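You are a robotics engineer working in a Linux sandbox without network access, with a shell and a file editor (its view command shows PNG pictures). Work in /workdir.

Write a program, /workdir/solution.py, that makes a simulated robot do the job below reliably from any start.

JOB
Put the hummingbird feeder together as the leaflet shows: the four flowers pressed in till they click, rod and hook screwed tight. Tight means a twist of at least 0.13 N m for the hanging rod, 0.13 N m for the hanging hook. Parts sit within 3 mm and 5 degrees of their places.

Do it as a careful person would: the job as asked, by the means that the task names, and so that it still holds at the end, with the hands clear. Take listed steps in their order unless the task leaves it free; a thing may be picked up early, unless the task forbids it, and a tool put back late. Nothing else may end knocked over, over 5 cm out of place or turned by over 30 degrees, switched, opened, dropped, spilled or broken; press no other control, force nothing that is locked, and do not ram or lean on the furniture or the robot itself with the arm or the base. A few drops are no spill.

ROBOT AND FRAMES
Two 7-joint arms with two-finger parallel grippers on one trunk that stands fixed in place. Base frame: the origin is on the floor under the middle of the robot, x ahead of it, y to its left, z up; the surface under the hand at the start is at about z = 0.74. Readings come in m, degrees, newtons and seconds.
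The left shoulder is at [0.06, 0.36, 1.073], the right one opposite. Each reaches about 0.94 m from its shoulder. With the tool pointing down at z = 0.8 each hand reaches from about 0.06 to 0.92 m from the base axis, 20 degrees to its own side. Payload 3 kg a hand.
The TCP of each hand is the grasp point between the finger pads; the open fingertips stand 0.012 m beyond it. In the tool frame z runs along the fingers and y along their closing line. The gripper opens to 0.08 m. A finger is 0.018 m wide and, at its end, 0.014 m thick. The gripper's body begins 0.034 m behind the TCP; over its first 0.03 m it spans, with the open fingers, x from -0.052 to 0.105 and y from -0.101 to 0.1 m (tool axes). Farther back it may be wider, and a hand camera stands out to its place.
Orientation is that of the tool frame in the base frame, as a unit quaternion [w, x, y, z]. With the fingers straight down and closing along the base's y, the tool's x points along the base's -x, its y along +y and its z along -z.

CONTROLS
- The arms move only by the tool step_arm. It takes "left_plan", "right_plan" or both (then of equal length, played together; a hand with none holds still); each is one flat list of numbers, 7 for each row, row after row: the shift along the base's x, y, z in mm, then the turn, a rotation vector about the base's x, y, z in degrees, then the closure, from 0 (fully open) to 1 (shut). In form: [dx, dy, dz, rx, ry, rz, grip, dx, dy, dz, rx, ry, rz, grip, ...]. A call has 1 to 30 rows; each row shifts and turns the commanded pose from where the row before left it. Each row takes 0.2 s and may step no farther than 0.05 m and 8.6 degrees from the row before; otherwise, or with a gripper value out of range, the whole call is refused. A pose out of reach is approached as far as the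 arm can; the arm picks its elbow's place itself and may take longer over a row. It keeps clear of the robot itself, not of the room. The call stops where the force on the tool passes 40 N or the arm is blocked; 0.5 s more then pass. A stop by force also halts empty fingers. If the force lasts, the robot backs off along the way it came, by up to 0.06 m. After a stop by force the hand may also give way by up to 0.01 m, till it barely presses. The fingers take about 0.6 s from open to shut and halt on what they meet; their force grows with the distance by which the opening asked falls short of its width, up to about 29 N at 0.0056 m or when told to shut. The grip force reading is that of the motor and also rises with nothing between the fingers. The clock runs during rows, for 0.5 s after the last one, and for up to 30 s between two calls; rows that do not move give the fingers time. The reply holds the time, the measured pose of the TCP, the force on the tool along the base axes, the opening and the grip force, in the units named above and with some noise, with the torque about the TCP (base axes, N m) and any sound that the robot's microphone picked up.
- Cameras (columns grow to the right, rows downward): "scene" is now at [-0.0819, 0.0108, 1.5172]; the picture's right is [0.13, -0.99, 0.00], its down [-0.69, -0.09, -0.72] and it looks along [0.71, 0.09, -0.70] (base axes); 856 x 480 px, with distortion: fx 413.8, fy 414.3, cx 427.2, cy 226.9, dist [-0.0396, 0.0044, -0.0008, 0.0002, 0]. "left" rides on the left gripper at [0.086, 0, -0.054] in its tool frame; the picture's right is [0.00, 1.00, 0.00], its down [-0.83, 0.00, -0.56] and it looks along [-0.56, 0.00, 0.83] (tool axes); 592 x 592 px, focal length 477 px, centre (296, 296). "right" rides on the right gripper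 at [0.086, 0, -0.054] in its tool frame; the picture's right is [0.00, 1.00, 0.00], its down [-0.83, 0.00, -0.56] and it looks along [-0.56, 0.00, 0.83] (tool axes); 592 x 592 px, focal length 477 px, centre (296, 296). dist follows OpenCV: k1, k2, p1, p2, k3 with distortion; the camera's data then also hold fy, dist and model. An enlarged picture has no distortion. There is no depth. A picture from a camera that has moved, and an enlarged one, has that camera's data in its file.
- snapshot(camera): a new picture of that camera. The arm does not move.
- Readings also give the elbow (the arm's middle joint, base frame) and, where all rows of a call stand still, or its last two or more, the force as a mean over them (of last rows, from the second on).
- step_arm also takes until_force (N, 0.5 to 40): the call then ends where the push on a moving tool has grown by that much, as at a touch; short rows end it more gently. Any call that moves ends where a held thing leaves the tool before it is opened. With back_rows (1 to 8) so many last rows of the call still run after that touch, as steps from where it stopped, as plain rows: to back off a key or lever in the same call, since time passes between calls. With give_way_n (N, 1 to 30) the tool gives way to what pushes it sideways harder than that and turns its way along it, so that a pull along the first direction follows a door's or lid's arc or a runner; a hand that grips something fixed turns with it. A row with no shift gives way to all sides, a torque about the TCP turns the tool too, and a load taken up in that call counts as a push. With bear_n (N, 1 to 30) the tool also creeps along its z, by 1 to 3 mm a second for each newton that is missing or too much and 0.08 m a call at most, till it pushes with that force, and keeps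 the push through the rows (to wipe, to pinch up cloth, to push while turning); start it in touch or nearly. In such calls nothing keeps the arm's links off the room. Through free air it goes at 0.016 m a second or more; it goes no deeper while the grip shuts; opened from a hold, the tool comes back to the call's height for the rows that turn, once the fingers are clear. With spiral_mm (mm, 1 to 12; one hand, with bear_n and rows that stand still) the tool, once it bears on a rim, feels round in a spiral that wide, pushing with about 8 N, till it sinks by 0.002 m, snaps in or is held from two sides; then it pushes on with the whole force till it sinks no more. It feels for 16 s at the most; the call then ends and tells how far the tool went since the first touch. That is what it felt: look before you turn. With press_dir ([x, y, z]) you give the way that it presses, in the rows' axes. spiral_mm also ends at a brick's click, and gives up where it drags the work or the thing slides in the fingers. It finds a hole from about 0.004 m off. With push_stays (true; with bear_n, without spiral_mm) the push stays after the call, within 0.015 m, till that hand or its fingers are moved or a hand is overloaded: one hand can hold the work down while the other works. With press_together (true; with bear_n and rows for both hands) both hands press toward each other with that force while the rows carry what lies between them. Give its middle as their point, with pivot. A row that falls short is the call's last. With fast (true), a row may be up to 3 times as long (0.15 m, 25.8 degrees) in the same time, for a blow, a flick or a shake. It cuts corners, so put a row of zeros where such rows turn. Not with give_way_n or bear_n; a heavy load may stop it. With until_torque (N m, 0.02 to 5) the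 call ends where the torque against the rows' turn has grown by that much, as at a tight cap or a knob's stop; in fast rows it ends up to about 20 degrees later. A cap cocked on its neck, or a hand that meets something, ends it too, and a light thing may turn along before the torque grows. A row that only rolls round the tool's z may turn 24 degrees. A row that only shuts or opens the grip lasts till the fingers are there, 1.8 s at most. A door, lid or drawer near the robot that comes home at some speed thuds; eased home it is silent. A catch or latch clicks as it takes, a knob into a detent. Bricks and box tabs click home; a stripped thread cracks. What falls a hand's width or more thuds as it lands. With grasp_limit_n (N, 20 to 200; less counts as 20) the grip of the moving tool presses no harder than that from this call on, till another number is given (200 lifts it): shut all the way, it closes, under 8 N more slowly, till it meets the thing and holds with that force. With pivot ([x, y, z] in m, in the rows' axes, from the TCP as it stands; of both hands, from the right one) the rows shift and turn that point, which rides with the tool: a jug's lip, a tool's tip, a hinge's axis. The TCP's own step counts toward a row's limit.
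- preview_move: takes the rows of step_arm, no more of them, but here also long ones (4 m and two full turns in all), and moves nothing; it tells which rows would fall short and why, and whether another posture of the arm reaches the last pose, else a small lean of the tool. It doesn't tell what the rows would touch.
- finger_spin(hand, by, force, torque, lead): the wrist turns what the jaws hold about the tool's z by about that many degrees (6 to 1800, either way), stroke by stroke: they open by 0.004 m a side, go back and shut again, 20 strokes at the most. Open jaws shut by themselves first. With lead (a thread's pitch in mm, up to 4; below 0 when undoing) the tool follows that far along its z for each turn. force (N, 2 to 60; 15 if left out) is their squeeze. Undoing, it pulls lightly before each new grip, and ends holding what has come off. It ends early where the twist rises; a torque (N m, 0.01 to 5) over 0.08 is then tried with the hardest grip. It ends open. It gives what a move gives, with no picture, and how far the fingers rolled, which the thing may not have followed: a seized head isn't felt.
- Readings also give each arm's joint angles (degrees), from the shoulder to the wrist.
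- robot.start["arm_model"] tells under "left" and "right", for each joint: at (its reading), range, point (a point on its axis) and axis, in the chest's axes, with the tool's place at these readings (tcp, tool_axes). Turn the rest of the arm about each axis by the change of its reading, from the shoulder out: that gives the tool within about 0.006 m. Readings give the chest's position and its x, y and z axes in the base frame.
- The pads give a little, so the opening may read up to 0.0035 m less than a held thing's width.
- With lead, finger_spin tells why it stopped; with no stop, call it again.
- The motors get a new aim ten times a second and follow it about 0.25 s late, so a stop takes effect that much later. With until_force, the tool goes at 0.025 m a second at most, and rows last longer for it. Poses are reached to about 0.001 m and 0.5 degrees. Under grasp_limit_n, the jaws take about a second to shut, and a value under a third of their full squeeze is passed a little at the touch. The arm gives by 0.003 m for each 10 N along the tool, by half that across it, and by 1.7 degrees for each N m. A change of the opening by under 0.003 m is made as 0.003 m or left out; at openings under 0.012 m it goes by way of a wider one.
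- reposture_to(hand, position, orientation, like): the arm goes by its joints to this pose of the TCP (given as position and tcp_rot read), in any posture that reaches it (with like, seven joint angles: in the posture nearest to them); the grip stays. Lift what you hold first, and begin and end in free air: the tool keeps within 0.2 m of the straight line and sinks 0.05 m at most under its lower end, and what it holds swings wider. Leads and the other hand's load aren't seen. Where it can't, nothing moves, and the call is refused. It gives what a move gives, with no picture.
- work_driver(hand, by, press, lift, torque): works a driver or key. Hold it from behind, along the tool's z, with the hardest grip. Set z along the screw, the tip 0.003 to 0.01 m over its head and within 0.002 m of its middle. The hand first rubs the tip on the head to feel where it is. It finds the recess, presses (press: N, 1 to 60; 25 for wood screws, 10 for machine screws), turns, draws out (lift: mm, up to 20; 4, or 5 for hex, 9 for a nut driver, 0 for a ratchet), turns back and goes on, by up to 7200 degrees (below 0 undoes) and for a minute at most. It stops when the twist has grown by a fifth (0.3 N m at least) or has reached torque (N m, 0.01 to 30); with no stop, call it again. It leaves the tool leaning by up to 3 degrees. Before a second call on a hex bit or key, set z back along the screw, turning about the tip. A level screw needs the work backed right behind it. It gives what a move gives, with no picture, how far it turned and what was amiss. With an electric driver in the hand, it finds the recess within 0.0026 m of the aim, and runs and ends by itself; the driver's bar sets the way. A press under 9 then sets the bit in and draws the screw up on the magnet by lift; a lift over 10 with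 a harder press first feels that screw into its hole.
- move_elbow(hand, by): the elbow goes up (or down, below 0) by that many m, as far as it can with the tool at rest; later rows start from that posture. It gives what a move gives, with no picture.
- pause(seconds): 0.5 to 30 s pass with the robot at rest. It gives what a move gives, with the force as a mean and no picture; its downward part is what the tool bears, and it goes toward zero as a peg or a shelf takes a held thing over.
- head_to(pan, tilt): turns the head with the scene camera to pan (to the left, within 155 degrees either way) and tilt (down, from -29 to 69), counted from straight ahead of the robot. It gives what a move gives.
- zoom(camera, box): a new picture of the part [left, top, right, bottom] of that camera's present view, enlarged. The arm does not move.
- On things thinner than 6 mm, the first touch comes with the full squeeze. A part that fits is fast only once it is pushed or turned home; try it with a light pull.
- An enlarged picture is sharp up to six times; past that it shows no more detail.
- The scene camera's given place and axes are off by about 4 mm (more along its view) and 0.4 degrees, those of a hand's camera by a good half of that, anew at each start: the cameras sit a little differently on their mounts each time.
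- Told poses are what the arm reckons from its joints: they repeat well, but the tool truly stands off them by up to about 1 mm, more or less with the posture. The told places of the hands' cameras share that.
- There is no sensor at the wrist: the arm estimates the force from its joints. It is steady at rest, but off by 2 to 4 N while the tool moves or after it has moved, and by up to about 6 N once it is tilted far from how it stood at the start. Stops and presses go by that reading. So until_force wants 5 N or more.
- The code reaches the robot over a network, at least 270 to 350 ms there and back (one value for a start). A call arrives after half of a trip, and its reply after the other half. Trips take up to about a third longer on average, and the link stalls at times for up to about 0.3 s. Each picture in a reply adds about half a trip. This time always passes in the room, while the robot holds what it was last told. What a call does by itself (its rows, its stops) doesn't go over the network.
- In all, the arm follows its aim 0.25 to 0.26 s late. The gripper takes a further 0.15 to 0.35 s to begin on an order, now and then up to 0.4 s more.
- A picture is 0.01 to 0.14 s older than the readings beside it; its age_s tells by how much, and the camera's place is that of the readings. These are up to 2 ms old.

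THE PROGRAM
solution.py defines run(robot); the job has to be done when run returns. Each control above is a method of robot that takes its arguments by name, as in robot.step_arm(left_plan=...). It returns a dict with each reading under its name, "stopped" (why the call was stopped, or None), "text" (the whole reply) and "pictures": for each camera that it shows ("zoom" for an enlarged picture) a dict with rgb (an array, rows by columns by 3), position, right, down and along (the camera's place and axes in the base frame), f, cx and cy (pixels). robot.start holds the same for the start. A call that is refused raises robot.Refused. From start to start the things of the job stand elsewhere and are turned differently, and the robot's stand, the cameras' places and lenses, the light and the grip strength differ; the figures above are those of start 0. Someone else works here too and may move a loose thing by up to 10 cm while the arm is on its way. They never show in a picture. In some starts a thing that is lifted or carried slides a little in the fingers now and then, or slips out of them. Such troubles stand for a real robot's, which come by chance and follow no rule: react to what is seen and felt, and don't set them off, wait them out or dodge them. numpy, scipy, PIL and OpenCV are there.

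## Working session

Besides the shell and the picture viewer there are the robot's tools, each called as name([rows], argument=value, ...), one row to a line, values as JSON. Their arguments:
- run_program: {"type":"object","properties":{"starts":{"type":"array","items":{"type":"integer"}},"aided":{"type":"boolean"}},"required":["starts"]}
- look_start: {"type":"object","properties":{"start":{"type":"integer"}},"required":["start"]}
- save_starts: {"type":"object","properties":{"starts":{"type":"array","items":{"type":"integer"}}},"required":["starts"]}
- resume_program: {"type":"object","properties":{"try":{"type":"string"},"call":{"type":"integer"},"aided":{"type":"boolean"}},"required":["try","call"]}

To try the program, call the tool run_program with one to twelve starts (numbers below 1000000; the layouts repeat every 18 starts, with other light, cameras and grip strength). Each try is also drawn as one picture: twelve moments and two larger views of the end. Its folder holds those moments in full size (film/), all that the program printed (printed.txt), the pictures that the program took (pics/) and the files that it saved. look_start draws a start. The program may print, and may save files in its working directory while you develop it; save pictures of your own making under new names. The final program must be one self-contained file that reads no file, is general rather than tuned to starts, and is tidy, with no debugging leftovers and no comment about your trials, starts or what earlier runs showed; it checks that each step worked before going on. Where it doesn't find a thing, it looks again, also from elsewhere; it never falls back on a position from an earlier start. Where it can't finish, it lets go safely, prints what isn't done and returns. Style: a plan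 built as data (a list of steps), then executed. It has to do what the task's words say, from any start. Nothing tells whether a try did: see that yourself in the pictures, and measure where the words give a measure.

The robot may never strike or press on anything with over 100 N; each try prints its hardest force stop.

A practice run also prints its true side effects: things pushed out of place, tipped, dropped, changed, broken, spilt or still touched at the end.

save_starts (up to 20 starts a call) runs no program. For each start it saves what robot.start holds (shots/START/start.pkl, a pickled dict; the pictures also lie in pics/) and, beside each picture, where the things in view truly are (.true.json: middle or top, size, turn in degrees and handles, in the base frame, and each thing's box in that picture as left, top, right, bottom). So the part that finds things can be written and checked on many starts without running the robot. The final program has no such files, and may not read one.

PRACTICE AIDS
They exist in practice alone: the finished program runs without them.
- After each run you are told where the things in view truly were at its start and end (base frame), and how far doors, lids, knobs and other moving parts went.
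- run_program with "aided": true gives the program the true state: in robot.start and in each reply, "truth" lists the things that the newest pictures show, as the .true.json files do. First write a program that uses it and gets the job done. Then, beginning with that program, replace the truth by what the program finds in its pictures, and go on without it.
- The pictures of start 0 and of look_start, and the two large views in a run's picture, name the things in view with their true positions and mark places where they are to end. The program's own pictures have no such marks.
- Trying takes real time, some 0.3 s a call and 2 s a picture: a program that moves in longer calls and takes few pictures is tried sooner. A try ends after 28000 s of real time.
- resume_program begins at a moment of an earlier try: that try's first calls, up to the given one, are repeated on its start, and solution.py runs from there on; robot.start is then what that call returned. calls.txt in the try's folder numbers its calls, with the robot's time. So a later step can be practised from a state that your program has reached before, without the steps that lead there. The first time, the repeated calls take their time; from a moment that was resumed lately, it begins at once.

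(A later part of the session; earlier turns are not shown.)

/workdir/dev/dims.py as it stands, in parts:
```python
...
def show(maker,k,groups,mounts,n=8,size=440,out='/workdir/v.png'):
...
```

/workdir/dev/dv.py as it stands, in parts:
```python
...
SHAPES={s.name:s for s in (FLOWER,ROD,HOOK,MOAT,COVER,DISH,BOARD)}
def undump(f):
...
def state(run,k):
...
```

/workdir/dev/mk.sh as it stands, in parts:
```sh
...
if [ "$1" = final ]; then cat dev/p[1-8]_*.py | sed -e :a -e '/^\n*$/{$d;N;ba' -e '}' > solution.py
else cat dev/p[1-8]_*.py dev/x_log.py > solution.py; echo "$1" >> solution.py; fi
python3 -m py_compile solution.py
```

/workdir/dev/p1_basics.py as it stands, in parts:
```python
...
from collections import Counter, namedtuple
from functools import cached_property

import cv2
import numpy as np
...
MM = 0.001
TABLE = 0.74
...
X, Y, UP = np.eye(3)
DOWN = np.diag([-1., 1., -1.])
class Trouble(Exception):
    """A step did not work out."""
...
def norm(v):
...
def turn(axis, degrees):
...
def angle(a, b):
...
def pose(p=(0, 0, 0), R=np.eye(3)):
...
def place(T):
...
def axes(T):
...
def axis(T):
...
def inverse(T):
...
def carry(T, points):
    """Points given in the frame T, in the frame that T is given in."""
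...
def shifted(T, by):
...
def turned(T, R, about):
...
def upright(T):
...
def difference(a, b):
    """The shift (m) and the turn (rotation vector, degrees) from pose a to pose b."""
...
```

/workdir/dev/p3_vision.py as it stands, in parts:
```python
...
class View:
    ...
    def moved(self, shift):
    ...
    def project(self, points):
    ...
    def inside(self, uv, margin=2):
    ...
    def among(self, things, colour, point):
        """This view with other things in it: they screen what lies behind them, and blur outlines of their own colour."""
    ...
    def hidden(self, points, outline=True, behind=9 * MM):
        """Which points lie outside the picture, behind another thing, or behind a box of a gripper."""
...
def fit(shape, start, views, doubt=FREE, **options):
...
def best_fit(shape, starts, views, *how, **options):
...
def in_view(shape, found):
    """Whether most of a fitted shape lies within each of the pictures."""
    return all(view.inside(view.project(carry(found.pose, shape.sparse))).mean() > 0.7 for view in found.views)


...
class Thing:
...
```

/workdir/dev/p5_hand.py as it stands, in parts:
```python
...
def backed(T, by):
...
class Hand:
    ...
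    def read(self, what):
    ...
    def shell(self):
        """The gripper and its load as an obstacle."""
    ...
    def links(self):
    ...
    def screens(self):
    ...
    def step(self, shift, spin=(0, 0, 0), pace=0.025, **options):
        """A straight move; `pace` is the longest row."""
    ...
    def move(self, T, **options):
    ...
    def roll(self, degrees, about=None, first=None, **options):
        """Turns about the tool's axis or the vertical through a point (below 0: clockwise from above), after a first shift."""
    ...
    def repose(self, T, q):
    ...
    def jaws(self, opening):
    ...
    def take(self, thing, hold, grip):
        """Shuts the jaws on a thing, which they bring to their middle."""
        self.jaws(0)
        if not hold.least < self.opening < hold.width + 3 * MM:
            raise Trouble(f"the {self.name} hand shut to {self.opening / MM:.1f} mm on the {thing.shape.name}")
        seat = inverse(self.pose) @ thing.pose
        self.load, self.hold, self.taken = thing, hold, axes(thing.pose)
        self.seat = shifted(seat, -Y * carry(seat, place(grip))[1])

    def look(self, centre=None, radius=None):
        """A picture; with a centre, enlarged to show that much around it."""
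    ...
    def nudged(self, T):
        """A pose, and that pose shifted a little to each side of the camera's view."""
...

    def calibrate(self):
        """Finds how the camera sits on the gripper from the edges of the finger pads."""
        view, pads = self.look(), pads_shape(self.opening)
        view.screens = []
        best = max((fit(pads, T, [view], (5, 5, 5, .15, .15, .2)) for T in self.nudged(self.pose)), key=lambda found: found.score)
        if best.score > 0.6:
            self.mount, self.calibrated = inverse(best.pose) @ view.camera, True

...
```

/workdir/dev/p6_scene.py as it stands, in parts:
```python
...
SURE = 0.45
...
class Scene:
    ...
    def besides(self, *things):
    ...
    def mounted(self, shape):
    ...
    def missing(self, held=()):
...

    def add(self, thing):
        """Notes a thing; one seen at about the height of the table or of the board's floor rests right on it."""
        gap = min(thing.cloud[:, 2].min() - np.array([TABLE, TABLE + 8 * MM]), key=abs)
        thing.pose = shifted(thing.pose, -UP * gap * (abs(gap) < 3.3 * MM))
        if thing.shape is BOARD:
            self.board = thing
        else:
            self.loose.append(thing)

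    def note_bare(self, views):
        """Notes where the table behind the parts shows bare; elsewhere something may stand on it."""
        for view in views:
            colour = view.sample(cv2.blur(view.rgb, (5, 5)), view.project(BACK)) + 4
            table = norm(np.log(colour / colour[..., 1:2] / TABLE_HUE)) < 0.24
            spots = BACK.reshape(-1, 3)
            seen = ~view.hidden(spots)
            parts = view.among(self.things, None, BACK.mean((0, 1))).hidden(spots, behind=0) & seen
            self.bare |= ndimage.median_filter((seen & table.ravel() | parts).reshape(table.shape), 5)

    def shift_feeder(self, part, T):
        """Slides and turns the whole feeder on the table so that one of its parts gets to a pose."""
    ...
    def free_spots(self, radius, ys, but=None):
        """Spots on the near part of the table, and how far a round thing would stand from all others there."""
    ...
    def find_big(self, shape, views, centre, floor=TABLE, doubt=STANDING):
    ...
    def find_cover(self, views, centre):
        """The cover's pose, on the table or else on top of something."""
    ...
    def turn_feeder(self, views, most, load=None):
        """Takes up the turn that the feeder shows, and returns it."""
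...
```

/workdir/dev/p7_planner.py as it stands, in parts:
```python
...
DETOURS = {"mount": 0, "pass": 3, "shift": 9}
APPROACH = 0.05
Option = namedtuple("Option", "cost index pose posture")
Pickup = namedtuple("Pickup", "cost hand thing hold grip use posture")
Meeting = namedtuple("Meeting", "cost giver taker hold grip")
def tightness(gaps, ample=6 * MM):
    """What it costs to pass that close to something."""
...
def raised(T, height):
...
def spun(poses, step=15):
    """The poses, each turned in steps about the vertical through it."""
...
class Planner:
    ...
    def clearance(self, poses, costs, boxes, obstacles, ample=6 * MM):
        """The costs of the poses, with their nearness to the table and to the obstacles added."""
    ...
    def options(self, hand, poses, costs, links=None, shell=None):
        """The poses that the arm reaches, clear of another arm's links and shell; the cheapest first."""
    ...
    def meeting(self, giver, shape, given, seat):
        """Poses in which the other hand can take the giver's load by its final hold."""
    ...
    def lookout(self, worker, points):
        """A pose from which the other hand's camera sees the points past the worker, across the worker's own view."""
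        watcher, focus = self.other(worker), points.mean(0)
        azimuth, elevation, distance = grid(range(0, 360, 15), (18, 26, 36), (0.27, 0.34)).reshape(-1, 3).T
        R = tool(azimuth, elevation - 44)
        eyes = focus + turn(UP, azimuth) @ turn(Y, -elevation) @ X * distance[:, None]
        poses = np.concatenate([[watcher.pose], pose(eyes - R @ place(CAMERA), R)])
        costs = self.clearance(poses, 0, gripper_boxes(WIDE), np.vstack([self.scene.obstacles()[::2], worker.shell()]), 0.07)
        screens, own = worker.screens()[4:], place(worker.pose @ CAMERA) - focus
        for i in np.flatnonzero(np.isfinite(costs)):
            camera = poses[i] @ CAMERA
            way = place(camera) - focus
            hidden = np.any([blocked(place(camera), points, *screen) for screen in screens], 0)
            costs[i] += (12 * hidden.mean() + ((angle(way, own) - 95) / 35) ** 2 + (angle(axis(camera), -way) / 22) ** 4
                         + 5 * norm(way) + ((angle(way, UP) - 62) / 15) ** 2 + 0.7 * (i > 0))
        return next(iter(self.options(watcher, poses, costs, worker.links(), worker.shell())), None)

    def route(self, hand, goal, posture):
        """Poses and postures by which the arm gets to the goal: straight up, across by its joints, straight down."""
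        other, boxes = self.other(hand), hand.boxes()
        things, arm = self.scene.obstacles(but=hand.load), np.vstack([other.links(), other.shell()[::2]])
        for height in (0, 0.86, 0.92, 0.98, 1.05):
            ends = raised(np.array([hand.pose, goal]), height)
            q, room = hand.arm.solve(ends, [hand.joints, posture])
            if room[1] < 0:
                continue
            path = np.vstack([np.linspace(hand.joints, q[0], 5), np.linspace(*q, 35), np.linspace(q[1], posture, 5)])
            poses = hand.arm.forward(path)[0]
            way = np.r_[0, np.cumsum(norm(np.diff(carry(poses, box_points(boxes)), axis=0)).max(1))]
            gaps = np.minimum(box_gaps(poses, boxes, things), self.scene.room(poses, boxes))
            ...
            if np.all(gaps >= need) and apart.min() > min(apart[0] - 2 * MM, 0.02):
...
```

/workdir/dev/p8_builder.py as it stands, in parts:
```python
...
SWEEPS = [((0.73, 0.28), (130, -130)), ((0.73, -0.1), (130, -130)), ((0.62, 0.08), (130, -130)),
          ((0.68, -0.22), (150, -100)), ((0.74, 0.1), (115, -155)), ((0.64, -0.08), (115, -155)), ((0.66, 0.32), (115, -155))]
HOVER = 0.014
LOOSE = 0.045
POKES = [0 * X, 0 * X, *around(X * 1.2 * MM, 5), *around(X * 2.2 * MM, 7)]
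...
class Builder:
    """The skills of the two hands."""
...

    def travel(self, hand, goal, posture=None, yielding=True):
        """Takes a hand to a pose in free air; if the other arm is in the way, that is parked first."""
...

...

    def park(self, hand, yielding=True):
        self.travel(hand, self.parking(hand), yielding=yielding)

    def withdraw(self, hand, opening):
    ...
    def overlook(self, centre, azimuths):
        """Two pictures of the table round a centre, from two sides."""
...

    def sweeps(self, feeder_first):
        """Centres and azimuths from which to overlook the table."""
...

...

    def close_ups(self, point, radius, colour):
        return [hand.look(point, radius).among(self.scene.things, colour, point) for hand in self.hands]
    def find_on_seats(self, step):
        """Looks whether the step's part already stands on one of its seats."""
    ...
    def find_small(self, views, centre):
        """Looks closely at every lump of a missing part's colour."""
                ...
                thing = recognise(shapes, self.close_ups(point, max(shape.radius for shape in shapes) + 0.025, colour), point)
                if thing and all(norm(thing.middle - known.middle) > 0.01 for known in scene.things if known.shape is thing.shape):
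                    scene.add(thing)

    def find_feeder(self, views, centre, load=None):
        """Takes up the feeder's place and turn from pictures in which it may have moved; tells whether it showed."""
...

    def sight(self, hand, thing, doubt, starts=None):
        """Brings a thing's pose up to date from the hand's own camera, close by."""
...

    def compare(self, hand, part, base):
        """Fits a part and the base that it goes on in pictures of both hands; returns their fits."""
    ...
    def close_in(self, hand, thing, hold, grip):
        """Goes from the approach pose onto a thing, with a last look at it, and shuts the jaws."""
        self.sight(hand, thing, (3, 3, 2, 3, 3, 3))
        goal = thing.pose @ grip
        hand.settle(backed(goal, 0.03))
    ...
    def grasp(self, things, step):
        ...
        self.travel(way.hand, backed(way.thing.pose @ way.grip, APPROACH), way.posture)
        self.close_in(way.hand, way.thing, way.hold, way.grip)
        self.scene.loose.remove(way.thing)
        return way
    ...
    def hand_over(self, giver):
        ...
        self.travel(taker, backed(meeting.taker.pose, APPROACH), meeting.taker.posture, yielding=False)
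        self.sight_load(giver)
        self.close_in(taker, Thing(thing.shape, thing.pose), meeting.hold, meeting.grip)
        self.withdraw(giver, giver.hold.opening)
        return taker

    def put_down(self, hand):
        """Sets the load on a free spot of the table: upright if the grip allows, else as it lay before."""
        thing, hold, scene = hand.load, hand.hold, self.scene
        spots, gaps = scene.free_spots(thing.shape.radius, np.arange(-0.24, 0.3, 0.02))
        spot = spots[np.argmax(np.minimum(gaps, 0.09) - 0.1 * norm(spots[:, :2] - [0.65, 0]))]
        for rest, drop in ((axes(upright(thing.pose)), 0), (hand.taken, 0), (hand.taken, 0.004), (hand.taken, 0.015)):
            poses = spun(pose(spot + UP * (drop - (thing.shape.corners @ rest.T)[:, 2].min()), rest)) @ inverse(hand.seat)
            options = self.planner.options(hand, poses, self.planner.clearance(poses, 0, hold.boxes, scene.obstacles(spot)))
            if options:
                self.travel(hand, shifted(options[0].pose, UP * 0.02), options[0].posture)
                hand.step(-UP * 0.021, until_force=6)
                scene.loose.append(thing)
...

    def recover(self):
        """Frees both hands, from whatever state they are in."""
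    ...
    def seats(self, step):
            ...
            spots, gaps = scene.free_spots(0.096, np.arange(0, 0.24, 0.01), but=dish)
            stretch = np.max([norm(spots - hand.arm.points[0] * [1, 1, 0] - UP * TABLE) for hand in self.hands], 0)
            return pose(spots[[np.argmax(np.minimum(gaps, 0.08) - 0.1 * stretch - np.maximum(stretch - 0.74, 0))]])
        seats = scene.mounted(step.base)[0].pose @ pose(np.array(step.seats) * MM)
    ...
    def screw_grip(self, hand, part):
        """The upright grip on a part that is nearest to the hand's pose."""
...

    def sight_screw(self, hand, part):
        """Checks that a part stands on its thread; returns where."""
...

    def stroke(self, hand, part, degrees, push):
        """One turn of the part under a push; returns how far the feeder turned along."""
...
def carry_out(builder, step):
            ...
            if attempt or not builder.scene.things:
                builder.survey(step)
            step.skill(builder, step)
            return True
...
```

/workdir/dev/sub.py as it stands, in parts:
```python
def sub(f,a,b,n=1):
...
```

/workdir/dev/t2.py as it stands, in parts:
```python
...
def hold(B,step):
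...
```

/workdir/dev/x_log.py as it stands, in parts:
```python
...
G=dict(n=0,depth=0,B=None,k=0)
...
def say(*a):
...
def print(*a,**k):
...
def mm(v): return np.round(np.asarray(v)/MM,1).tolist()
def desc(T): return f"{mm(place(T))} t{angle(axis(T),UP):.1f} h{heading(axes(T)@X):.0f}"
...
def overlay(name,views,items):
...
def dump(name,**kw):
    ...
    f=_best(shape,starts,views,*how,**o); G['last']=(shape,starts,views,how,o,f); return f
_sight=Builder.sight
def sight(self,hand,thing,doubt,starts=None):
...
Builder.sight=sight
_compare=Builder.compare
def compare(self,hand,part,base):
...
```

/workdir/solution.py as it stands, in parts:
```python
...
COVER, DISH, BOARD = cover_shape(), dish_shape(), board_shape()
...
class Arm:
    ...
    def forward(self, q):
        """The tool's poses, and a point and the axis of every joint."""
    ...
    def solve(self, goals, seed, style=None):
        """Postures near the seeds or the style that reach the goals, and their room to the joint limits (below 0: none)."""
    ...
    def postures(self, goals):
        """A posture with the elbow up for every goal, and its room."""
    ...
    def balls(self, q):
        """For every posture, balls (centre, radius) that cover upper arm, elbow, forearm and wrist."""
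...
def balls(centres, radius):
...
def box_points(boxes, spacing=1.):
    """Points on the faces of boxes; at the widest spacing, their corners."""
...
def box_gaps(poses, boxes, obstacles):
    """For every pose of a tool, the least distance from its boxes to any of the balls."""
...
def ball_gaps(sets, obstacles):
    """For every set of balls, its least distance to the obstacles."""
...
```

```bash
cd /workdir/runs; for s in 21 23 24 28 30; do echo == $s; grep "##" 041_start$s/log.txt | grep -v "Done" | cut -c1-150; tail -1 041_start$s/log.txt | cut -c1-150; done; grep -A32 "===== 8" 041_start23/log.txt | cut -c1-200
```

```text
== 21
[ 175  289.8] ## press in flower 4: there is no free way for the left arm
[ 352  595.2] ## screw the rod on: the rod is not where it should be
[ 423  703.6] ## screw the rod on: the rod is not where it should be
[ 474  793.2] ## screw the rod on: the rod is not where it should be
[ 525  881.7] ## screw the rod on: the rod is not where it should be
[ 567  950.3] ## screw the rod on: the rod is not where it should be
[ 636 1052.4] ## screw the rod on: the rod is not where it should be
[ 705 1155.2] ## screw the rod on: the rod is not where it should be
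[ 709 1160.4] ## Not done: screw the rod on; slip the ant moat onto the rod; screw the hook on
[ 711 1165.5]  travel right -> [449.6, -450.3, 1020.1] t0 az180 q[-9, -22, -4, 150, -2, 52, -12]
== 23
[ 346  578.5] ## slip the ant moat onto the rod: there is no free way for the right arm
[ 429  716.4] ## screw the hook on: the hook is not where it should be
[ 465  788.0] ## screw the hook on: the hook is not where it should be
[ 641 1099.1] ## screw the hook on: the hook is not where it should be
[ 663 1140.3] ## screw the hook on: the hook slipped out of the left hand
[ 711 1234.1] ## screw the hook on: the hook is not where it should be
[ 768 1340.9]  travel right -> [450.5, -449.9, 1019.9] t0 az180 q[-9, -22, -4, 150, -2, 52, -11]
== 24
[ 323  575.4] ## screw the rod on: the rod is not where it should be
[ 487  878.8] ## screw the hook on: the hook is not where it should be
[ 594 1080.3]  travel right -> [450.1, -450.3, 1020.6] t0 az-180 q[-11, -22, -2, 150, -1, 52, -12]
== 28
[ 309  522.8] ## screw the rod on: the rod is not where it should be
[ 353  597.9] ## screw the rod on: the rod is not where it should be
[ 399  678.0] ## screw the rod on: the rod is not where it should be
[ 457  767.5] ## screw the rod on: the rod is not where it should be
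[ 519  858.1] ## screw the rod on: the rod is not where it should be
[ 588  964.4] ## screw the rod on: the rod is not where it should be
[ 648 1051.3] ## screw the rod on: the rod is not where it should be
[ 652 1056.8] ## Not done: screw the rod on; slip the ant moat onto the rod; screw the hook on
[ 654 1061.8]  travel right -> [449.8, -450.2, 1019.9] t0 az180 q[-10, -22, -3, 150, -1, 52, -12]
== 30
[ 238  420.9] ## screw the rod on: the rod is not where it should be
[ 284  493.1] ## screw the rod on: the rod is not where it should be
[ 330  566.1] ## screw the rod on: the rod is not where it should be
[ 374  634.8] ## screw the rod on: the rod is not where it should be
[ 427  714.2] ## screw the rod on: the rod is not where it should be
[ 473  786.5] ## screw the rod on: the rod is not where it should be
[ 543  895.0] ## screw the rod on: the rod is not where it should be
[ 547  900.8] ## Not done: screw the rod on; slip the ant moat onto the rod; screw the hook on
[ 548  904.1]  travel right -> [449.8, -450.1, 1020.6] t0 az180 q[-10, -22, -3, 150, -2, 52, -12]
[ 390  646.3] ===== 8 screw the hook on
[ 390  646.3]  pickup  -> right shift hold6 cost 15.5 [782.7, -152.1, 760.5] t97.9 h-147
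[ 392  651.0]  travel right -> [771.8, -124.7, 814.6] t5 az-150 q[18, 58, 1, 65, -2, 62, -11]
[ 393  651.0]  sight right hook 0.93 moved(tool) [0.3, 0.4, 0.9] 0.3deg [782.2, -151.9, 759.5] t97.6 h-147
[ 397  659.4]  take hook -> 58.5
[ 399  662.0]  sight right hook 0.91 moved(tool) [1.0, 1.2, -0.5] 0.1deg [781.5, -151.7, 810.0] t97.7 h-147
[ 399  662.0]  put_down right
[ 399  662.0]    park left
[ 400  665.5]     travel left -> [450.4, 449.5, 1020.3] t0 az180 q[-9, -22, -4, 150, -2, 52, -11]
[ 403  671.2]   travel right -> [547.8, 20.1, 776.4] t5 az-134 q[31, 40, 7, 106, -8, 39, -3]
[ 406  676.3]  survey 
[ 408  679.6]    travel right -> [601.1, -253.9, 1115.4] t0 az-130 q[11, -1, 0, 113, 0, 68, -39]
[ 410  684.4]    travel left -> [600.5, 53.0, 1114.6] t0 az130 q[22, 12, 8, 97, -2, 71, -19]
[ 412  684.4]   overlook  -> (array([ 0.73, -0.1 ]), [True, True])
[ 412  684.4]   find_feeder  -> (False, '[575.2, 192.3, 885.2] t0.0 h-11')
[ 412  684.4]   add board -> [734.3, -84.7, 740.0] t0.0 h-90
[ 414  684.4]   add hook -> [569.3, 2.0, 753.1] t100.2 h-131
[ 414  684.4]   meeting right hook -> cost 1.5
[ 414  684.4]   meeting left hook -> cost 1.4
[ 414  684.4]  pickup  -> left pass hold2 cost 5.4 [569.3, 2.0, 753.1] t100.2 h-131
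[ 416  696.1]  travel left -> [574.5, -2.7, 806.2] t10 az-43 q[26, 40, 10, 100, -10, 51, -181]
[ 417  696.1]  sight left hook 0.77 moved(tool) [0.8, 0.3, 0.1] 0.4deg [569.7, 1.4, 753.1] t100.6 h-131
[ 421  703.3]  take hook -> 20.9
[ 423  705.9]  sight left hook 0.88 moved(tool) [-0.6, 0.6, 8.7] 13.4deg [566.0, 3.8, 800.6] t113.3 h-126
[ 423  705.9]  hand_over left
[ 423  705.9]   meeting left hook -> cost 1.4
[ 425  712.1]   travel left -> [650.2, -144.2, 902.5] t56 az103 q[13, 54, 27, 76, 44, 53, -90]
[ 427  716.4]   travel right -> [648.0, -246.6, 935.5] t70 az169 q[-16, 29, 10, 112, 69, 75, -18]
[ 428  716.4]   sight left hook 0.90 moved(tool) [-0.7, -0.2, 3.4] 4.1deg [648.0, -152.6, 900.4] t74.0 h-12
[ 429  716.4]   sight right hook 0.17 moved(tool) [-0.6, 4.0, 0.1] 1.1deg [651.0, -151.5, 903.3] t74.0 h-13
[ 429  716.4] ## screw the hook on: the hook is not where it should be
[ 429  716.4] recover 
[ 430  719.1]  put_down left
```

```bash
cd /workdir; mkdir -p dev/bak4; cp dev/p[1-8]_*.py dev/x_log.py dev/bak4/; cat dev/sub.py; cat > /tmp/ed.py <<'E'
exec(open('/workdir/dev/sub.py').read())
sub('p1_basics.py','from functools import cached_property\n','from functools import cached_property\nfrom itertools import product\n')
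# ---- vision: visible share
sub('p3_vision.py','''    """Whether most of a fitted shape lies within each of the pictures."""
    return all(view.inside(view.project(carry(found.pose, shape.sparse))).mean() > 0.7 for view in found.views)''',
'''    """Whether most of a fitted shape lies within each of the pictures, and not behind the fingers."""
    points = carry(found.pose, shape.sparse)
    return all(view.hidden(points, behind=1).mean() < 0.3 for view in found.views)''')
# ---- scene
between('p6_scene.py','    def add(self, thing):','    def note_bare','''    def add(self, thing):
        """Notes a thing; one seen at about the height of the table or of the board's floor rests right on it."""
        cloud, floor = thing.cloud, TABLE
        if self.board:
            floor += 8 * MM * np.all(np.abs(carry(inverse(self.board.pose), cloud)[:, :2]) < (0.105, 0.075), 1)
        gap = np.min(cloud[:, 2] - floor)
        thing.pose = shifted(thing.pose, -UP * gap * (gap < 3.3 * MM))
        if thing.shape is BOARD:
            self.board = thing
        else:
            self.loose.append(thing)

    def credible(self, thing):
        """Whether a thing is none of the known ones and rests on something, as the leaflet's drawings do not."""
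        if any(norm(thing.middle - known.middle) < 0.01 for known in self.things if known.shape is thing.shape):
            return False
        points = carry(thing.pose, thing.shape.sparse)
        return points[:, 2].min() < TABLE + 0.025 or cdist(points, self.obstacles()[:, :3]).min() < 0.012

''')
# ---- planner
between('p7_planner.py','    def route(self','\0','')  if 0 else None
s=open('/workdir/dev/p7_planner.py').read()
i=s.index('    def route(self')
s=s[:i]+'''    def stretch(self, spots):
        """How far spots on the table lie from the farther shoulder."""
        return np.max([norm((spots - hand.arm.points[0])[:, :2]) for hand in self.hands], 0)

    def resting(self, hand):
        """The best pose of the tool for setting its load on the table: upright if the grip allows, else as it lay before."""
        thing, obstacles = hand.load, self.scene.obstacles()
        spots, gaps = self.scene.free_spots(thing.shape.radius, np.arange(-0.3, 0.47, 0.02))
        costs = (tightness(gaps, 0.09) + 30 * np.maximum(self.stretch(spots) - 0.7, 0) + 3 * norm(spots[:, :2] - [0.62, 0]))
        best = np.argsort(costs)[:120:6]
        for rest, drop in ((axes(upright(thing.pose)), 0), (hand.taken, 0), (hand.taken, 0.004), (hand.taken, 0.015)):
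            lift = UP * (drop - (thing.shape.corners @ rest.T)[:, 2].min())
            poses = spun(pose(spots[best] + lift, rest), 20) @ inverse(hand.seat)
            for option in self.options(hand, poses, self.clearance(poses, np.repeat(costs[best], 18), hand.hold.boxes, obstacles)):
                return option

    def route(self, hand, goal, posture, ample=AMPLE):
        """Poses and postures by which the arm gets to the goal: straight out, across by its joints, straight in."""
        other, boxes = self.other(hand), hand.boxes()
        things, arm = self.scene.obstacles(but=hand.load), np.vstack([other.links(), other.shell()[::2]])

        def apart(postures):
            return np.minimum(box_gaps(hand.arm.forward(postures)[0], boxes, arm), ball_gaps(hand.arm.balls(postures), arm))

        least = min(apart(hand.joints)[0] - 2 * MM, 0.02)
        if apart(posture)[0] < least:
            return None
        exits, entries = ([T, backed(T, 0.08), shifted(T, hand.side * Y * 0.12), shifted(T, -X * 0.12)] for T in (hand.pose, goal))
        for entry, way_out, height in product(entries, exits, (0, 0.86, 0.92, 0.98, 1.05)):
            ends = raised(np.array([way_out, entry]), height)
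            q, room = hand.arm.solve(ends, [hand.joints, posture])
            if room[1] < 0:
                continue
            path = np.vstack([np.linspace(hand.joints, q[0], 7), np.linspace(*q, 35), np.linspace(q[1], posture, 7)])
            poses = hand.arm.forward(path)[0]
            way = np.r_[0, np.cumsum(norm(np.diff(carry(poses, box_points(boxes)), axis=0)).max(1))]
            gaps = np.minimum(box_gaps(poses, boxes, things), self.scene.room(poses, boxes))
            need = np.minimum(np.minimum(gaps[0] + 3 * ample * way, gaps[-1] + 3 * ample * (way[-1] - way)), ample) - 2 * MM
            if np.all(gaps >= need) and apart(path).min() > least:
                return ends, q


'''
open('/workdir/dev/p7_planner.py','w').write(s)
sub('p7_planner.py','APPROACH = 0.05\n','APPROACH = 0.05\nAMPLE, SCANT = 0.035, 0.012\n')
sub('p7_planner.py','''        return next(iter(self.options(watcher, poses, costs, worker.links(), worker.shell())), None)
''','''        options = self.options(watcher, poses, costs, worker.links(), worker.shell())
        return next((option for option in options[:12] if self.route(watcher, option.pose, option.posture, SCANT)), None)
''')
# ---- hand
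sub('p5_hand.py','''        self.jaws(0)
        if not hold.least''','''        self.jaws(0)
        if self.link.state["stopped"]:
            raise Trouble(f"the {self.name} hand was stopped as it shut on the {thing.shape.name}")
        if not hold.least''')
# ---- builder
between('p8_builder.py','    def travel(self','    def park(self','''    def go(self, hand, goal, posture, ample):
        """Takes a hand to a pose in free air, if there is a way with that much room; tells whether there was."""
        q, room = hand.arm.postures(goal) if posture is None else hand.arm.solve(goal, posture)
        if room[0] < 0:
            raise Trouble(f"a pose is out of the {hand.name} hand's reach")
        if norm(np.r_[difference(hand.pose, goal)] / np.repeat([2 * MM, 1], 3)) < 1:
            return True
        route = self.planner.route(hand, goal, q[0], ample)
        if not route:
            return False
        (start, end), postures = route
        if norm(place(start) - place(hand.pose)) > 3 * MM:
            hand.move(start, pace=0.035)
        try:
            hand.repose(end, postures[1])
        except Refusal:
            for between in np.linspace(*postures, 4)[1:]:
                hand.repose(hand.arm.forward(between)[0][0], between)
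        if norm(place(goal) - place(end)) > 3 * MM and hand.move(goal)["stopped"]:
            raise Trouble(f"the {hand.name} hand met something on its way")
        return True

    def travel(self, hand, goal, posture=None, yielding=True):
        """Takes a hand to a pose in free air; where there is no way, the other arm (if `yielding`) or this one is parked first."""
        other = self.other(hand) if yielding else None
        for parked, ample in ((None, AMPLE), (other, AMPLE), (hand, AMPLE), (other, SCANT), (hand, SCANT)):
            if parked:
                self.go(parked, self.parking(parked), None, ample)
            if self.go(hand, goal, posture, ample):
                return
        raise Trouble(f"there is no free way for the {hand.name} arm")

    def parking(self, hand):
        return pose([0.42, hand.side * 0.55, 1.02], DOWN)

''')
between('p8_builder.py','    def sweeps(self','    def close_ups','''    def sweeps(self, feeder_first, skipped=0):
        """Centres and azimuths from which to overlook the table; the first ones may be left till last."""
        scene = self.scene
        skipped += bool(scene.mounted(COVER))
        sweeps = SWEEPS[skipped:] + SWEEPS[:skipped]
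        if feeder_first and scene.feeder:
            sweeps = [(np.maximum(place(scene.feeder[0].pose)[:2], (0.6, -1)), (130, -130)), *sweeps]
        return [(np.array([*centre, TABLE]), azimuths) for centre, azimuths in sweeps]

    def survey(self, step, feeder_first=True, skipped=0):
        """Finds the feeder, the board and all loose parts anew, from further places till none is missing."""
        scene = self.scene
        scene.unseen, scene.board, scene.loose = scene.besides(*scene.feeder), None, []
        for centre, azimuths in self.sweeps(feeder_first, skipped):
            try:
                views = self.overlook(centre, azimuths)
            except Trouble:
                continue
            if self.find_feeder(views, centre) and feeder_first:
                self.find_on_seats(step)
            for shape in {DISH, COVER, BOARD}.intersection(scene.missing()):
                found = scene.find_cover(views, centre) if shape is COVER else scene.find_big(shape, views, centre)
                if found is not None and abs(place(found)[1] - centre[1]) < 0.24:
                    scene.add(Thing(shape, found))
            if scene.board or centre[1] < 0.2:
                self.find_small(views, centre)
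            scene.note_bare(views)
            if not scene.missing():
                break
        scene.unseen = []

''')
sub('p8_builder.py','''                if thing and all(norm(thing.middle - known.middle) > 0.01 for known in scene.things if known.shape is thing.shape):
''','''                if thing and scene.credible(thing):
''')
between('p8_builder.py','    def sight(self','    def compare(self','''    def glimpse(self, hand, thing):
        """A close picture of a thing from the hand's own camera."""
        view = hand.look(thing.middle, thing.shape.radius + 0.012)
        view.screens += self.other(hand).screens()
        return view.among(self.scene.besides(thing), thing.shape.colour, thing.middle)

    def locate(self, thing, views, starts, doubt, slack=0.05):
        """Brings a thing's pose up to date from close pictures."""
        found = best_fit(thing.shape, starts, views, doubt, slack=slack)
        if found.score < SURE:
            raise Trouble(f"the {thing.shape.name} is not where it should be")
        thing.pose = found.pose

    def sight(self, hand, thing, doubt):
        self.locate(thing, [self.glimpse(hand, thing)], hand.nudged(thing.pose), doubt)

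    def sight_load(self, hand):
        """Finds how the load sits in the fingers, in which it may have slid or swung."""
        load, views = hand.load, [self.glimpse(hand, hand.load)]
        unmoved = fit(load.shape, load.pose, views, HELD, slack=0.05).score > 0.7
        self.locate(load, views, [load.pose] if unmoved else hand.slips(), HELD)
        hand.seat = inverse(hand.pose) @ load.pose

''')
sub('p8_builder.py','HOVER = 0.014\n','HELD = (2, 2, 2, 10, 10, 10)\nHOVER = 0.014\n')
sub('p5_hand.py','''    def calibrate(self):''','''    def slips(self):
        """The load's pose, and poses to which it may have slid or swung in the fingers."""
        return [self.pose @ pose(np.array([x, 0, z]) * MM, turn(Y, spin)) @ self.seat for x, z, spin in
                ((0, 0, 0), (0, 0, 15), (0, 0, -15), (0, 5, 0), (4, 0, 0), (-4, 0, 0), (0, 3, 35), (0, 3, -35))]

    def calibrate(self):''')
sub('p8_builder.py','''        """Goes from the approach pose onto a thing, with a last look at it, and shuts the jaws."""
        self.sight(hand, thing, (3, 3, 2, 3, 3, 3))
''','''        """Goes from the approach pose onto a thing and shuts the jaws."""
''')
sub('p8_builder.py','''        self.close_in(way.hand, way.thing, way.hold, way.grip)
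''','''        self.sight(way.hand, way.thing, (3, 3, 2, 3, 3, 3))
        self.close_in(way.hand, way.thing, way.hold, way.grip)
''')
sub('p8_builder.py','''        self.sight_load(giver)
        self.close_in(taker, Thing(thing.shape, thing.pose), meeting.hold, meeting.grip)
''','''        seen, views = Thing(thing.shape, thing.pose), [self.glimpse(hand, thing) for hand in (taker, giver)]
        self.locate(seen, views, giver.slips() + taker.nudged(thing.pose), (3, 3, 3, 10, 10, 10), (0.05, 1.5))
        self.close_in(taker, seen, meeting.hold, meeting.grip)
''')
between('p8_builder.py','    def put_down(self','    def recover(self','''    def put_down(self, hand):
        """Sets the load on a free spot of the table."""
        thing, best = hand.load, self.planner.resting(hand)
        if best is None:
            raise Trouble(f"there is no place to put the {thing.shape.name} down")
        self.travel(hand, shifted(best.pose, UP * 0.02), best.posture)
        hand.step(-UP * 0.021, until_force=6)
        self.scene.loose.append(thing)
        self.withdraw(hand, hand.hold.opening)

''')
sub('p8_builder.py','''            stretch = np.max([norm(spots - hand.arm.points[0] * [1, 1, 0] - UP * TABLE) for hand in self.hands], 0)
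''','''            stretch = self.planner.stretch(spots)
''')
between('p8_builder.py','    def sight_screw(self','    def stroke(self','''    def sight_screw(self, hand, part, earlier=()):
        """Checks that a part stands on its thread; only with an earlier view does its height show. Returns the views."""
        views = [self.glimpse(hand, part), *earlier]
        starts = [T @ pose(R=turn(UP, spin)) for T in hand.nudged(part.pose) for spin in ((0, 20) if part.shape.repeat else (0,))]
        try:
            self.locate(part, views, starts, (3, 3, 1 if earlier else 0.2, 1, 1, 10), 0.3 if earlier else 0.05)
        except Trouble:
            self.scene.feeder.remove(part)
            self.scene.loose.append(part)
            raise
        part.pose = upright(part.pose)
        return views

    def rewind(self, hand, part):
        """Turns the open hand back by half a turn, with a look from either side; returns how far the feeder has turned."""
        scene, views = self.scene, self.sight_screw(hand, part)
        if hand.spare < 160:
            hand.roll(180, first=place(self.screw_grip(hand, part)) - place(hand.pose) + UP * 8 * MM)
            self.sight_screw(hand, part, views)
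        seen, cover = part.pose, scene.mounted(COVER)[0]
        scene.shift_feeder(cover, pose(place(seen), axes(cover.pose)))
        spin = scene.turn_feeder([hand.look()], 45)
        part.pose = seen
        return spin

''')
sub('p8_builder.py','''                builder.survey(step)
''','''                builder.survey(step, skipped=max(attempt - 1, 0))
''')
# ---- log wrapper
between('x_log.py','_sight=Builder.sight','_compare=','''_locate=Builder.locate
def locate(self,thing,views,starts,doubt,slack=0.05):
    before=thing.pose
    try: _locate(self,thing,views,starts,doubt,slack)
    finally:
        shape,st,_,how,o,f=G['last']; hand=min(self.hands,key=lambda h:norm(place(h.pose@h.mount)-views[0].eye)); d=inverse(hand.pose)
        say('sight',hand.name,shape.name,f'v{len(views)}s{len(starts)}',f'{f.score:.2f} moved(tool)',mm(carry(d@f.pose,shape.middle)-carry(d@before,shape.middle)),f'{angle(axis(before),axis(f.pose)):.1f}deg',desc(f.pose))
        overlay('sight_'+shape.name,f.views,[(shape,f.pose)])
        dump('sight',views=[views],shape=shape.name,starts=st,doubt=doubt,pose=f.pose,hand=hand.pose,slack=slack)
Builder.locate=locate
''')
E
python3 /tmp/ed.py && dev/mk.sh && python3 -m pyflakes solution.py 2>/dev/null | head; sed -n 1,5p dev/p8_builder.py
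```

```text
def sub(f,a,b,n=1):
    f='/workdir/dev/'+f; s=open(f).read(); assert s.count(a)>=1,(f,a); assert n==0 or s.count(a)==n,(f,a,s.count(a)); open(f,'w').write(s.replace(a,b))
def between(f,a,b,new):
    f='/workdir/dev/'+f; s=open(f).read(); i=s.index(a); j=s.index(b,i) if b else len(s); open(f,'w').write(s[:i]+new+s[j:])
# ---------------------------------------------------------------- doing the work

SWEEPS = [((0.73, 0.28), (130, -130)), ((0.73, -0.1), (130, -130)), ((0.62, 0.08), (130, -130)),
          ((0.68, -0.22), (150, -100)), ((0.74, 0.1), (115, -155)), ((0.64, -0.08), (115, -155)), ((0.66, 0.32), (115, -155))]
HELD = (2, 2, 2, 10, 10, 10)
```

```bash
cd /workdir; export OMP_NUM_THREADS=1 OPENBLAS_NUM_THREADS=1; cat > dev/t3.py <<'E'
exec(open('/workdir/dev/dv.py').read())
import re
for run in sys.argv[1:]:
  fs=sorted(glob.glob(f'/workdir/runs/{run}/d*_sight.pkl')); log=open(f'/workdir/runs/{run}/log.txt').read()
  ds=[(int(re.search(r'd(\d+)_',f.split('/')[-1])[1]),f) for f in fs]
  last=None
  for (n,f),(m,g) in zip(ds,ds[1:]):
    if m-n!=2: continue
    a,b=undump(f),undump(g)
    if a['doubt']!=(3,3,1,1,1,10) or b['doubt']!=a['doubt']: continue
    shape=SHAPES[a['shape']]; st=a['starts']
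    if last is not None and last[0] is shape: st=[shifted(T,UP*(last[1]-place(st[0])[2])) for T in st]
    f1=best_fit(shape,st,a['views'][0],(3,3,.2,1,1,10),slack=.05)
    T=upright(f1.pose); cam=b['views'][0][0].camera
    st=[shifted(T,axes(cam)@w*4*MM)@pose(R=turn(UP,s)) for w in (0*X,X,-X,Y,-Y) for s in ((0,20) if shape.repeat else (0,))]
    f2=best_fit(shape,st,b['views'][0]+a['views'][0],(3,3,1,1,1,10),slack=.3)
    last=shape,place(f2.pose)[2]
    tr=re.search(rf'\[ *{m+1} .*TRUE at (\[.*?\])',log)
    print(run,n,shape.name,f'{f1.score:.2f}',mm(place(f1.pose)),f'{f2.score:.2f}',desc(f2.pose),'old',mm((place(a['pose'])+place(b['pose']))/2),tr and tr[1])
E
python3 dev/t3.py 041_start24 > /tmp/a.txt & python3 dev/t3.py 041_start23 041_start28 > /tmp/b.txt; wait; cut -c10- /tmp/a.txt /tmp/b.txt
```

```text
24 233 rod 0.92 [563.9, 150.1, 797.4] 0.91 [564.0, 149.9, 797.6] t0.1 h126 old [564.2, 150.0, 798.1] None
24 235 rod 0.90 [564.3, 149.8, 797.6] 0.88 [564.0, 149.9, 797.4] t0.1 h126 old [563.8, 149.9, 797.6] None
24 243 rod 0.92 [564.8, 150.8, 797.4] 0.92 [565.2, 150.9, 796.7] t0.1 h-96 old [565.0, 151.2, 796.3] [564.0, 151.0]
24 251 rod 0.91 [564.9, 151.3, 796.6] 0.90 [564.8, 151.3, 796.3] t0.1 h124 old [564.9, 151.2, 796.1] [564.0, 151.0]
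24 259 rod 0.91 [565.9, 149.8, 794.1] 0.92 [565.3, 150.4, 795.7] t0.1 h-103 old [565.0, 150.7, 795.3] [565.0, 151.0]
24 267 rod 0.89 [565.6, 150.0, 795.6] 0.89 [565.3, 150.0, 795.4] t0.1 h122 old [565.3, 150.0, 795.1] [565.0, 150.0]
24 275 rod 0.89 [565.8, 151.2, 795.3] 0.90 [565.7, 150.9, 794.9] t0.1 h-105 old [565.9, 150.9, 794.6] [565.0, 151.0]
24 283 rod 0.91 [566.9, 151.9, 794.8] 0.88 [566.8, 152.3, 794.4] t0.0 h117 old [566.7, 152.2, 794.5] [566.0, 152.0]
24 291 rod 0.92 [566.4, 152.8, 794.3] 0.93 [566.4, 152.6, 793.8] t0.2 h-107 old [566.1, 152.9, 792.9] [566.0, 153.0]
24 299 rod 0.90 [566.3, 153.1, 793.8] 0.86 [566.2, 153.5, 793.6] t0.1 h118 old [565.8, 153.2, 792.9] [565.0, 154.0]
24 307 rod 0.91 [566.4, 153.2, 793.5] 0.90 [566.3, 153.2, 793.3] t0.1 h-106 old [566.1, 153.5, 792.8] [566.0, 154.0]
24 315 rod 0.89 [566.5, 153.2, 793.2] 0.86 [566.5, 153.2, 792.4] t0.0 h118 old [566.3, 153.2, 792.4] [566.0, 153.0]
24 355 rod 0.92 [566.4, 153.5, 792.4] 0.88 [566.4, 153.7, 792.3] t0.1 h127 old [566.1, 153.5, 792.2] None
24 357 rod 0.93 [566.5, 153.8, 792.2] 0.88 [566.5, 153.7, 792.4] t0.1 h127 old [566.6, 153.7, 792.2] None
24 365 rod 0.82 [566.5, 153.8, 792.3] 0.83 [567.0, 153.6, 792.5] t0.1 h-101 old [566.7, 153.7, 791.6] [567.0, 154.0]
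24 381 rod 0.98 [568.5, 153.3, 792.5] 0.97 [568.3, 153.5, 792.2] t0.1 h170 old [568.3, 153.4, 791.7] [569.0, 154.0]
24 453 hook 0.87 [572.4, 155.8, 916.4] 0.91 [572.2, 155.8, 915.9] t1.4 h145 old [571.9, 156.1, 915.1] None
24 455 hook 0.90 [572.5, 155.7, 915.9] 0.86 [572.8, 155.3, 916.3] t0.1 h144 old [572.5, 155.5, 915.7] None
24 463 hook 0.93 [573.5, 155.1, 916.2] 0.91 [573.2, 155.4, 915.6] t0.2 h9 old [573.1, 155.3, 914.8] [573.0, 155.0]
24 471 hook 0.88 [574.1, 154.4, 915.5] 0.86 [574.3, 154.3, 915.3] t0.7 h145 old [574.1, 154.3, 914.6] [574.0, 154.0]
24 479 hook 0.92 [574.8, 155.0, 915.2] 0.88 [574.7, 155.0, 914.8] t0.7 h10 old [574.9, 154.9, 913.6] [575.0, 155.0]
24 513 hook 0.92 [564.8, 143.7, 914.8] 0.88 [564.5, 143.7, 914.3] t1.8 h-56 old [564.6, 143.7, 914.1] None
24 515 hook 0.83 [564.2, 144.1, 914.3] 0.81 [564.5, 144.0, 913.9] t0.2 h-57 old [564.2, 144.4, 913.3] None
24 523 hook 0.81 [562.8, 143.2, 913.9] 0.81 [563.1, 143.0, 913.0] t0.3 h168 old [563.5, 142.9, 913.0] [563.0, 143.0]
24 531 hook 0.83 [563.9, 144.3, 913.0] 0.85 [563.6, 144.2, 913.2] t0.2 h30 old [563.3, 143.8, 913.1] [563.0, 144.0]
24 539 hook 0.84 [563.2, 144.9, 913.2] 0.85 [563.6, 144.7, 912.8] t0.5 h164 old [563.4, 144.7, 911.6] [563.0, 145.0]
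24 547 hook 0.86 [564.2, 145.5, 912.8] 0.85 [564.6, 145.6, 912.1] t0.2 h29 old [564.8, 145.4, 911.1] [564.0, 145.0]
24 555 hook 0.84 [566.2, 147.3, 912.1] 0.81 [566.5, 147.1, 911.6] t0.2 h164 old [566.2, 147.2, 910.2] [566.0, 147.0]
24 563 hook 0.85 [567.3, 146.4, 911.6] 0.85 [567.3, 146.5, 911.2] t0.4 h28 old [567.6, 146.6, 910.0] [567.0, 147.0]
24 571 hook 0.84 [568.9, 146.1, 911.2] 0.83 [569.0, 146.0, 910.8] t0.4 h162 old [568.9, 146.2, 909.9] [568.0, 147.0]
24 587 hook 0.88 [568.0, 147.1, 910.8] 0.85 [567.8, 146.7, 910.9] t0.2 h71 old [568.2, 147.5, 909.5] [568.0, 147.0]
23 222 rod 0.87 [570.5, 183.7, 796.4] 0.90 [570.6, 183.6, 796.2] t0.1 h-71 old [570.7, 183.5, 796.9] None
23 224 rod 0.91 [570.7, 183.5, 796.3] 0.81 [569.8, 183.3, 796.9] t0.1 h-68 old [569.8, 183.3, 797.2] None
23 232 rod 0.91 [570.1, 183.8, 796.8] 0.86 [570.3, 183.4, 796.1] t0.1 h66 old [570.5, 183.6, 796.3] [571.0, 184.0]
23 240 rod 0.89 [571.3, 185.0, 796.1] 0.81 [570.9, 185.0, 796.3] t0.2 h-75 old [571.0, 184.9, 796.4] [571.0, 185.0]
23 248 rod 0.86 [572.0, 186.3, 794.1] 0.84 [571.4, 186.4, 795.4] t0.0 h57 old [571.5, 186.6, 795.4] [572.0, 187.0]
23 256 rod 0.89 [571.5, 187.5, 795.3] 0.82 [571.5, 187.4, 795.1] t0.1 h-76 old [571.7, 187.4, 795.4] [572.0, 187.0]
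23 264 rod 0.86 [571.9, 187.7, 795.0] 0.85 [571.8, 187.7, 794.7] t0.0 h59 old [571.8, 187.8, 794.4] [572.0, 188.0]
23 272 rod 0.90 [571.5, 187.8, 794.6] 0.81 [571.6, 187.7, 793.9] t0.0 h-75 old [571.7, 187.8, 794.2] [572.0, 188.0]
23 280 rod 0.89 [571.9, 188.3, 793.8] 0.85 [572.2, 188.1, 793.0] t0.1 h60 old [572.0, 188.2, 793.0] [572.0, 189.0]
23 288 rod 0.89 [572.3, 188.8, 793.0] 0.80 [571.9, 188.7, 793.2] t0.1 h-73 old [572.2, 188.8, 793.7] [573.0, 189.0]
23 296 rod 0.90 [572.9, 189.6, 791.0] 0.85 [572.3, 189.8, 792.2] t0.0 h66 old [572.2, 190.2, 792.3] [573.0, 190.0]
23 304 rod 0.88 [572.6, 191.2, 792.1] 0.83 [572.4, 190.9, 792.1] t0.1 h-71 old [572.8, 191.1, 792.3] [573.0, 191.0]
23 312 rod 0.88 [575.2, 191.2, 789.9] 0.89 [574.5, 191.6, 791.3] t0.1 h58 old [574.5, 191.6, 791.2] [575.0, 192.0]
23 328 rod 0.66 [574.5, 192.4, 791.3] 0.75 [574.4, 192.4, 791.5] t0.2 h-29 old [574.3, 192.4, 791.2] [575.0, 192.0]
23 527 hook 0.91 [577.3, 193.7, 915.9] 0.88 [578.2, 193.2, 917.5] t1.9 h-31 old [577.5, 193.7, 916.0] None
23 529 hook 0.82 [578.1, 193.3, 917.5] 0.85 [577.3, 193.5, 916.1] t0.1 h-31 old [577.0, 193.8, 916.4] None
23 537 hook 0.86 [577.5, 193.1, 916.0] 0.86 [577.3, 193.0, 915.7] t0.5 h-166 old [577.3, 193.3, 915.5] [578.0, 193.0]
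23 545 hook 0.88 [578.5, 193.5, 915.8] 0.82 [578.0, 193.4, 915.0] t0.4 h-30 old [577.8, 193.8, 915.0] [578.0, 193.0]
23 553 hook 0.86 [577.9, 193.1, 915.0] 0.84 [577.8, 193.2, 914.8] t0.4 h-164 old [577.3, 193.1, 913.7] [578.0, 193.0]
23 561 hook 0.85 [578.9, 193.1, 914.9] 0.80 [578.4, 193.1, 913.9] t0.6 h-30 old [578.0, 193.4, 914.0] [579.0, 193.0]
23 569 hook 0.86 [578.3, 193.1, 913.9] 0.87 [578.2, 193.0, 913.9] t0.4 h-164 old [578.1, 193.2, 913.4] [579.0, 193.0]
23 577 hook 0.84 [579.0, 192.9, 913.9] 0.82 [578.4, 193.3, 913.4] t0.5 h-29 old [578.2, 193.5, 913.0] [579.0, 193.0]
23 585 hook 0.84 [579.2, 193.1, 913.4] 0.85 [578.6, 193.1, 913.0] t0.4 h-163 old [578.4, 193.2, 912.1] [579.0, 193.0]
23 593 hook 0.82 [579.8, 193.2, 913.0] 0.82 [578.8, 193.3, 912.3] t0.4 h-27 old [578.8, 193.4, 911.8] [579.0, 193.0]
23 601 hook 0.88 [579.4, 193.2, 912.4] 0.85 [579.1, 192.9, 912.0] t0.5 h-161 old [578.9, 193.1, 911.4] [580.0, 193.0]
23 609 hook 0.80 [579.8, 192.7, 912.1] 0.81 [579.4, 192.9, 911.4] t0.2 h-25 old [579.2, 193.0, 911.2] [579.0, 193.0]
23 617 hook 0.86 [579.5, 193.2, 911.4] 0.86 [579.2, 193.1, 910.8] t0.4 h-159 old [579.8, 193.3, 909.8] [580.0, 193.0]
23 625 hook 0.75 [581.6, 192.6, 913.0] 0.80 [580.8, 193.1, 911.3] t0.2 h-22 old [580.6, 193.2, 910.6] [580.0, 194.0]
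23 687 hook 0.81 [560.6, 212.5, 911.3] 0.86 [560.5, 212.7, 911.3] t2.2 h-37 old [559.9, 213.0, 911.7] None
23 695 hook 0.82 [561.4, 212.2, 911.3] 0.82 [561.0, 212.1, 910.8] t0.3 h-171 old [560.8, 212.3, 910.5] [561.0, 212.0]
23 737 hook 0.81 [565.4, 211.2, 910.8] 0.83 [565.4, 211.6, 911.0] t2.3 h-36 old [564.5, 212.1, 911.6] None
23 745 hook 0.82 [564.3, 211.4, 911.0] 0.85 [564.2, 211.3, 910.8] t0.3 h-171 old [564.1, 211.3, 910.5] [564.0, 211.0]
23 761 hook 0.88 [564.7, 211.9, 910.7] 0.89 [565.1, 211.7, 910.6] t0.3 h100 old [565.5, 210.4, 907.5] [565.0, 211.0]
28 210 rod 0.95 [552.3, 168.2, 798.8] 0.95 [552.7, 168.5, 798.0] t0.2 h-87 old [554.0, 168.8, 796.0] None
28 212 rod 0.94 [552.9, 168.8, 797.9] 0.92 [553.1, 168.7, 797.4] t0.0 h-85 old [553.4, 168.7, 797.1] None
28 220 rod 0.95 [554.2, 170.0, 797.3] 0.92 [554.4, 170.0, 796.8] t0.1 h41 old [554.3, 170.1, 796.2] [554.0, 170.0]
28 228 rod 0.95 [554.5, 169.5, 796.8] 0.92 [554.5, 169.8, 796.6] t0.1 h-91 old [554.5, 169.7, 796.5] [554.0, 170.0]
28 236 rod 0.93 [554.7, 170.4, 796.6] 0.91 [554.9, 170.4, 796.2] t0.3 h40 old [554.8, 170.5, 795.5] [554.0, 171.0]
28 244 rod 0.94 [555.0, 170.8, 796.1] 0.92 [555.0, 170.8, 795.5] t0.1 h-97 old [554.7, 170.8, 795.3] [555.0, 171.0]
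28 252 rod 0.92 [554.8, 171.8, 795.4] 0.91 [554.9, 171.8, 794.9] t0.1 h39 old [554.6, 171.8, 794.6] [555.0, 172.0]
28 260 rod 0.95 [555.1, 170.9, 794.9] 0.91 [554.7, 171.2, 794.7] t0.1 h-97 old [554.9, 171.2, 794.5] [555.0, 171.0]
28 268 rod 0.91 [556.1, 171.6, 794.7] 0.90 [556.2, 171.6, 794.0] t0.1 h40 old [556.1, 171.6, 793.7] [556.0, 172.0]
28 276 rod 0.91 [558.2, 172.5, 794.0] 0.88 [558.1, 172.6, 793.6] t0.1 h-98 old [557.9, 172.5, 793.6] [558.0, 173.0]
28 284 rod 0.93 [557.8, 172.1, 793.5] 0.90 [557.9, 172.1, 793.0] t0.1 h38 old [557.7, 172.1, 792.8] [558.0, 173.0]
28 292 rod 0.89 [557.8, 170.9, 792.9] 0.86 [557.7, 171.0, 792.4] t0.1 h-97 old [557.5, 170.9, 792.5] [557.0, 171.0]
28 300 rod 0.89 [558.9, 170.8, 792.4] 0.89 [558.9, 170.9, 792.0] t0.2 h37 old [558.8, 170.9, 791.5] [559.0, 172.0]
28 343 rod 0.92 [557.9, 172.0, 792.0] 0.91 [557.8, 172.1, 792.5] t0.4 h53 old [558.6, 172.3, 791.2] None
28 345 rod 0.90 [557.9, 172.0, 792.4] 0.87 [557.9, 172.2, 791.7] t0.1 h54 old [557.7, 172.3, 791.5] None
28 387 rod 0.88 [557.0, 172.1, 791.7] 0.90 [556.9, 172.1, 792.7] t0.5 h-28 old [558.3, 172.6, 790.0] None
28 389 rod 0.91 [557.2, 172.1, 792.7] 0.86 [556.9, 172.1, 792.2] t0.0 h-28 old [557.2, 172.2, 791.0] None
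28 397 rod 0.89 [558.6, 172.3, 792.2] 0.85 [558.2, 172.5, 792.1] t0.1 h108 old [558.3, 172.4, 791.5] None
28 447 rod 0.77 [557.9, 174.0, 792.2] 0.76 [558.1, 173.9, 791.8] t0.3 h-95 old [558.6, 173.9, 791.7] None
28 449 rod 0.79 [558.5, 173.7, 791.9] 0.71 [558.2, 173.8, 791.7] t0.2 h-98 old [557.9, 173.6, 791.9] None
28 509 rod 0.79 [557.3, 174.5, 791.8] 0.77 [557.1, 174.4, 792.6] t0.4 h-84 old [558.3, 174.5, 790.6] None
28 511 rod 0.74 [557.2, 174.3, 792.6] 0.71 [557.1, 175.0, 792.1] t0.2 h-81 old [557.4, 174.3, 791.5] None
28 569 rod 0.80 [558.7, 174.9, 792.1] 0.78 [558.6, 174.9, 792.4] t0.4 h7 old [559.5, 174.9, 791.3] None
28 571 rod 0.77 [558.7, 174.9, 792.4] 0.73 [558.7, 175.1, 791.8] t0.2 h7 old [558.6, 174.9, 791.8] None
28 579 rod 0.86 [560.7, 174.9, 791.8] 0.89 [560.6, 175.1, 791.6] t0.2 h136 old [560.5, 175.3, 791.0] [560.0, 176.0]
28 638 rod 0.81 [560.9, 176.0, 793.9] 0.84 [561.6, 176.1, 792.7] t0.5 h-103 old [562.3, 176.3, 791.5] None
28 640 rod 0.86 [561.9, 176.2, 792.6] 0.81 [561.4, 176.3, 792.5] t0.2 h-103 old [561.4, 176.3, 791.9] None
```

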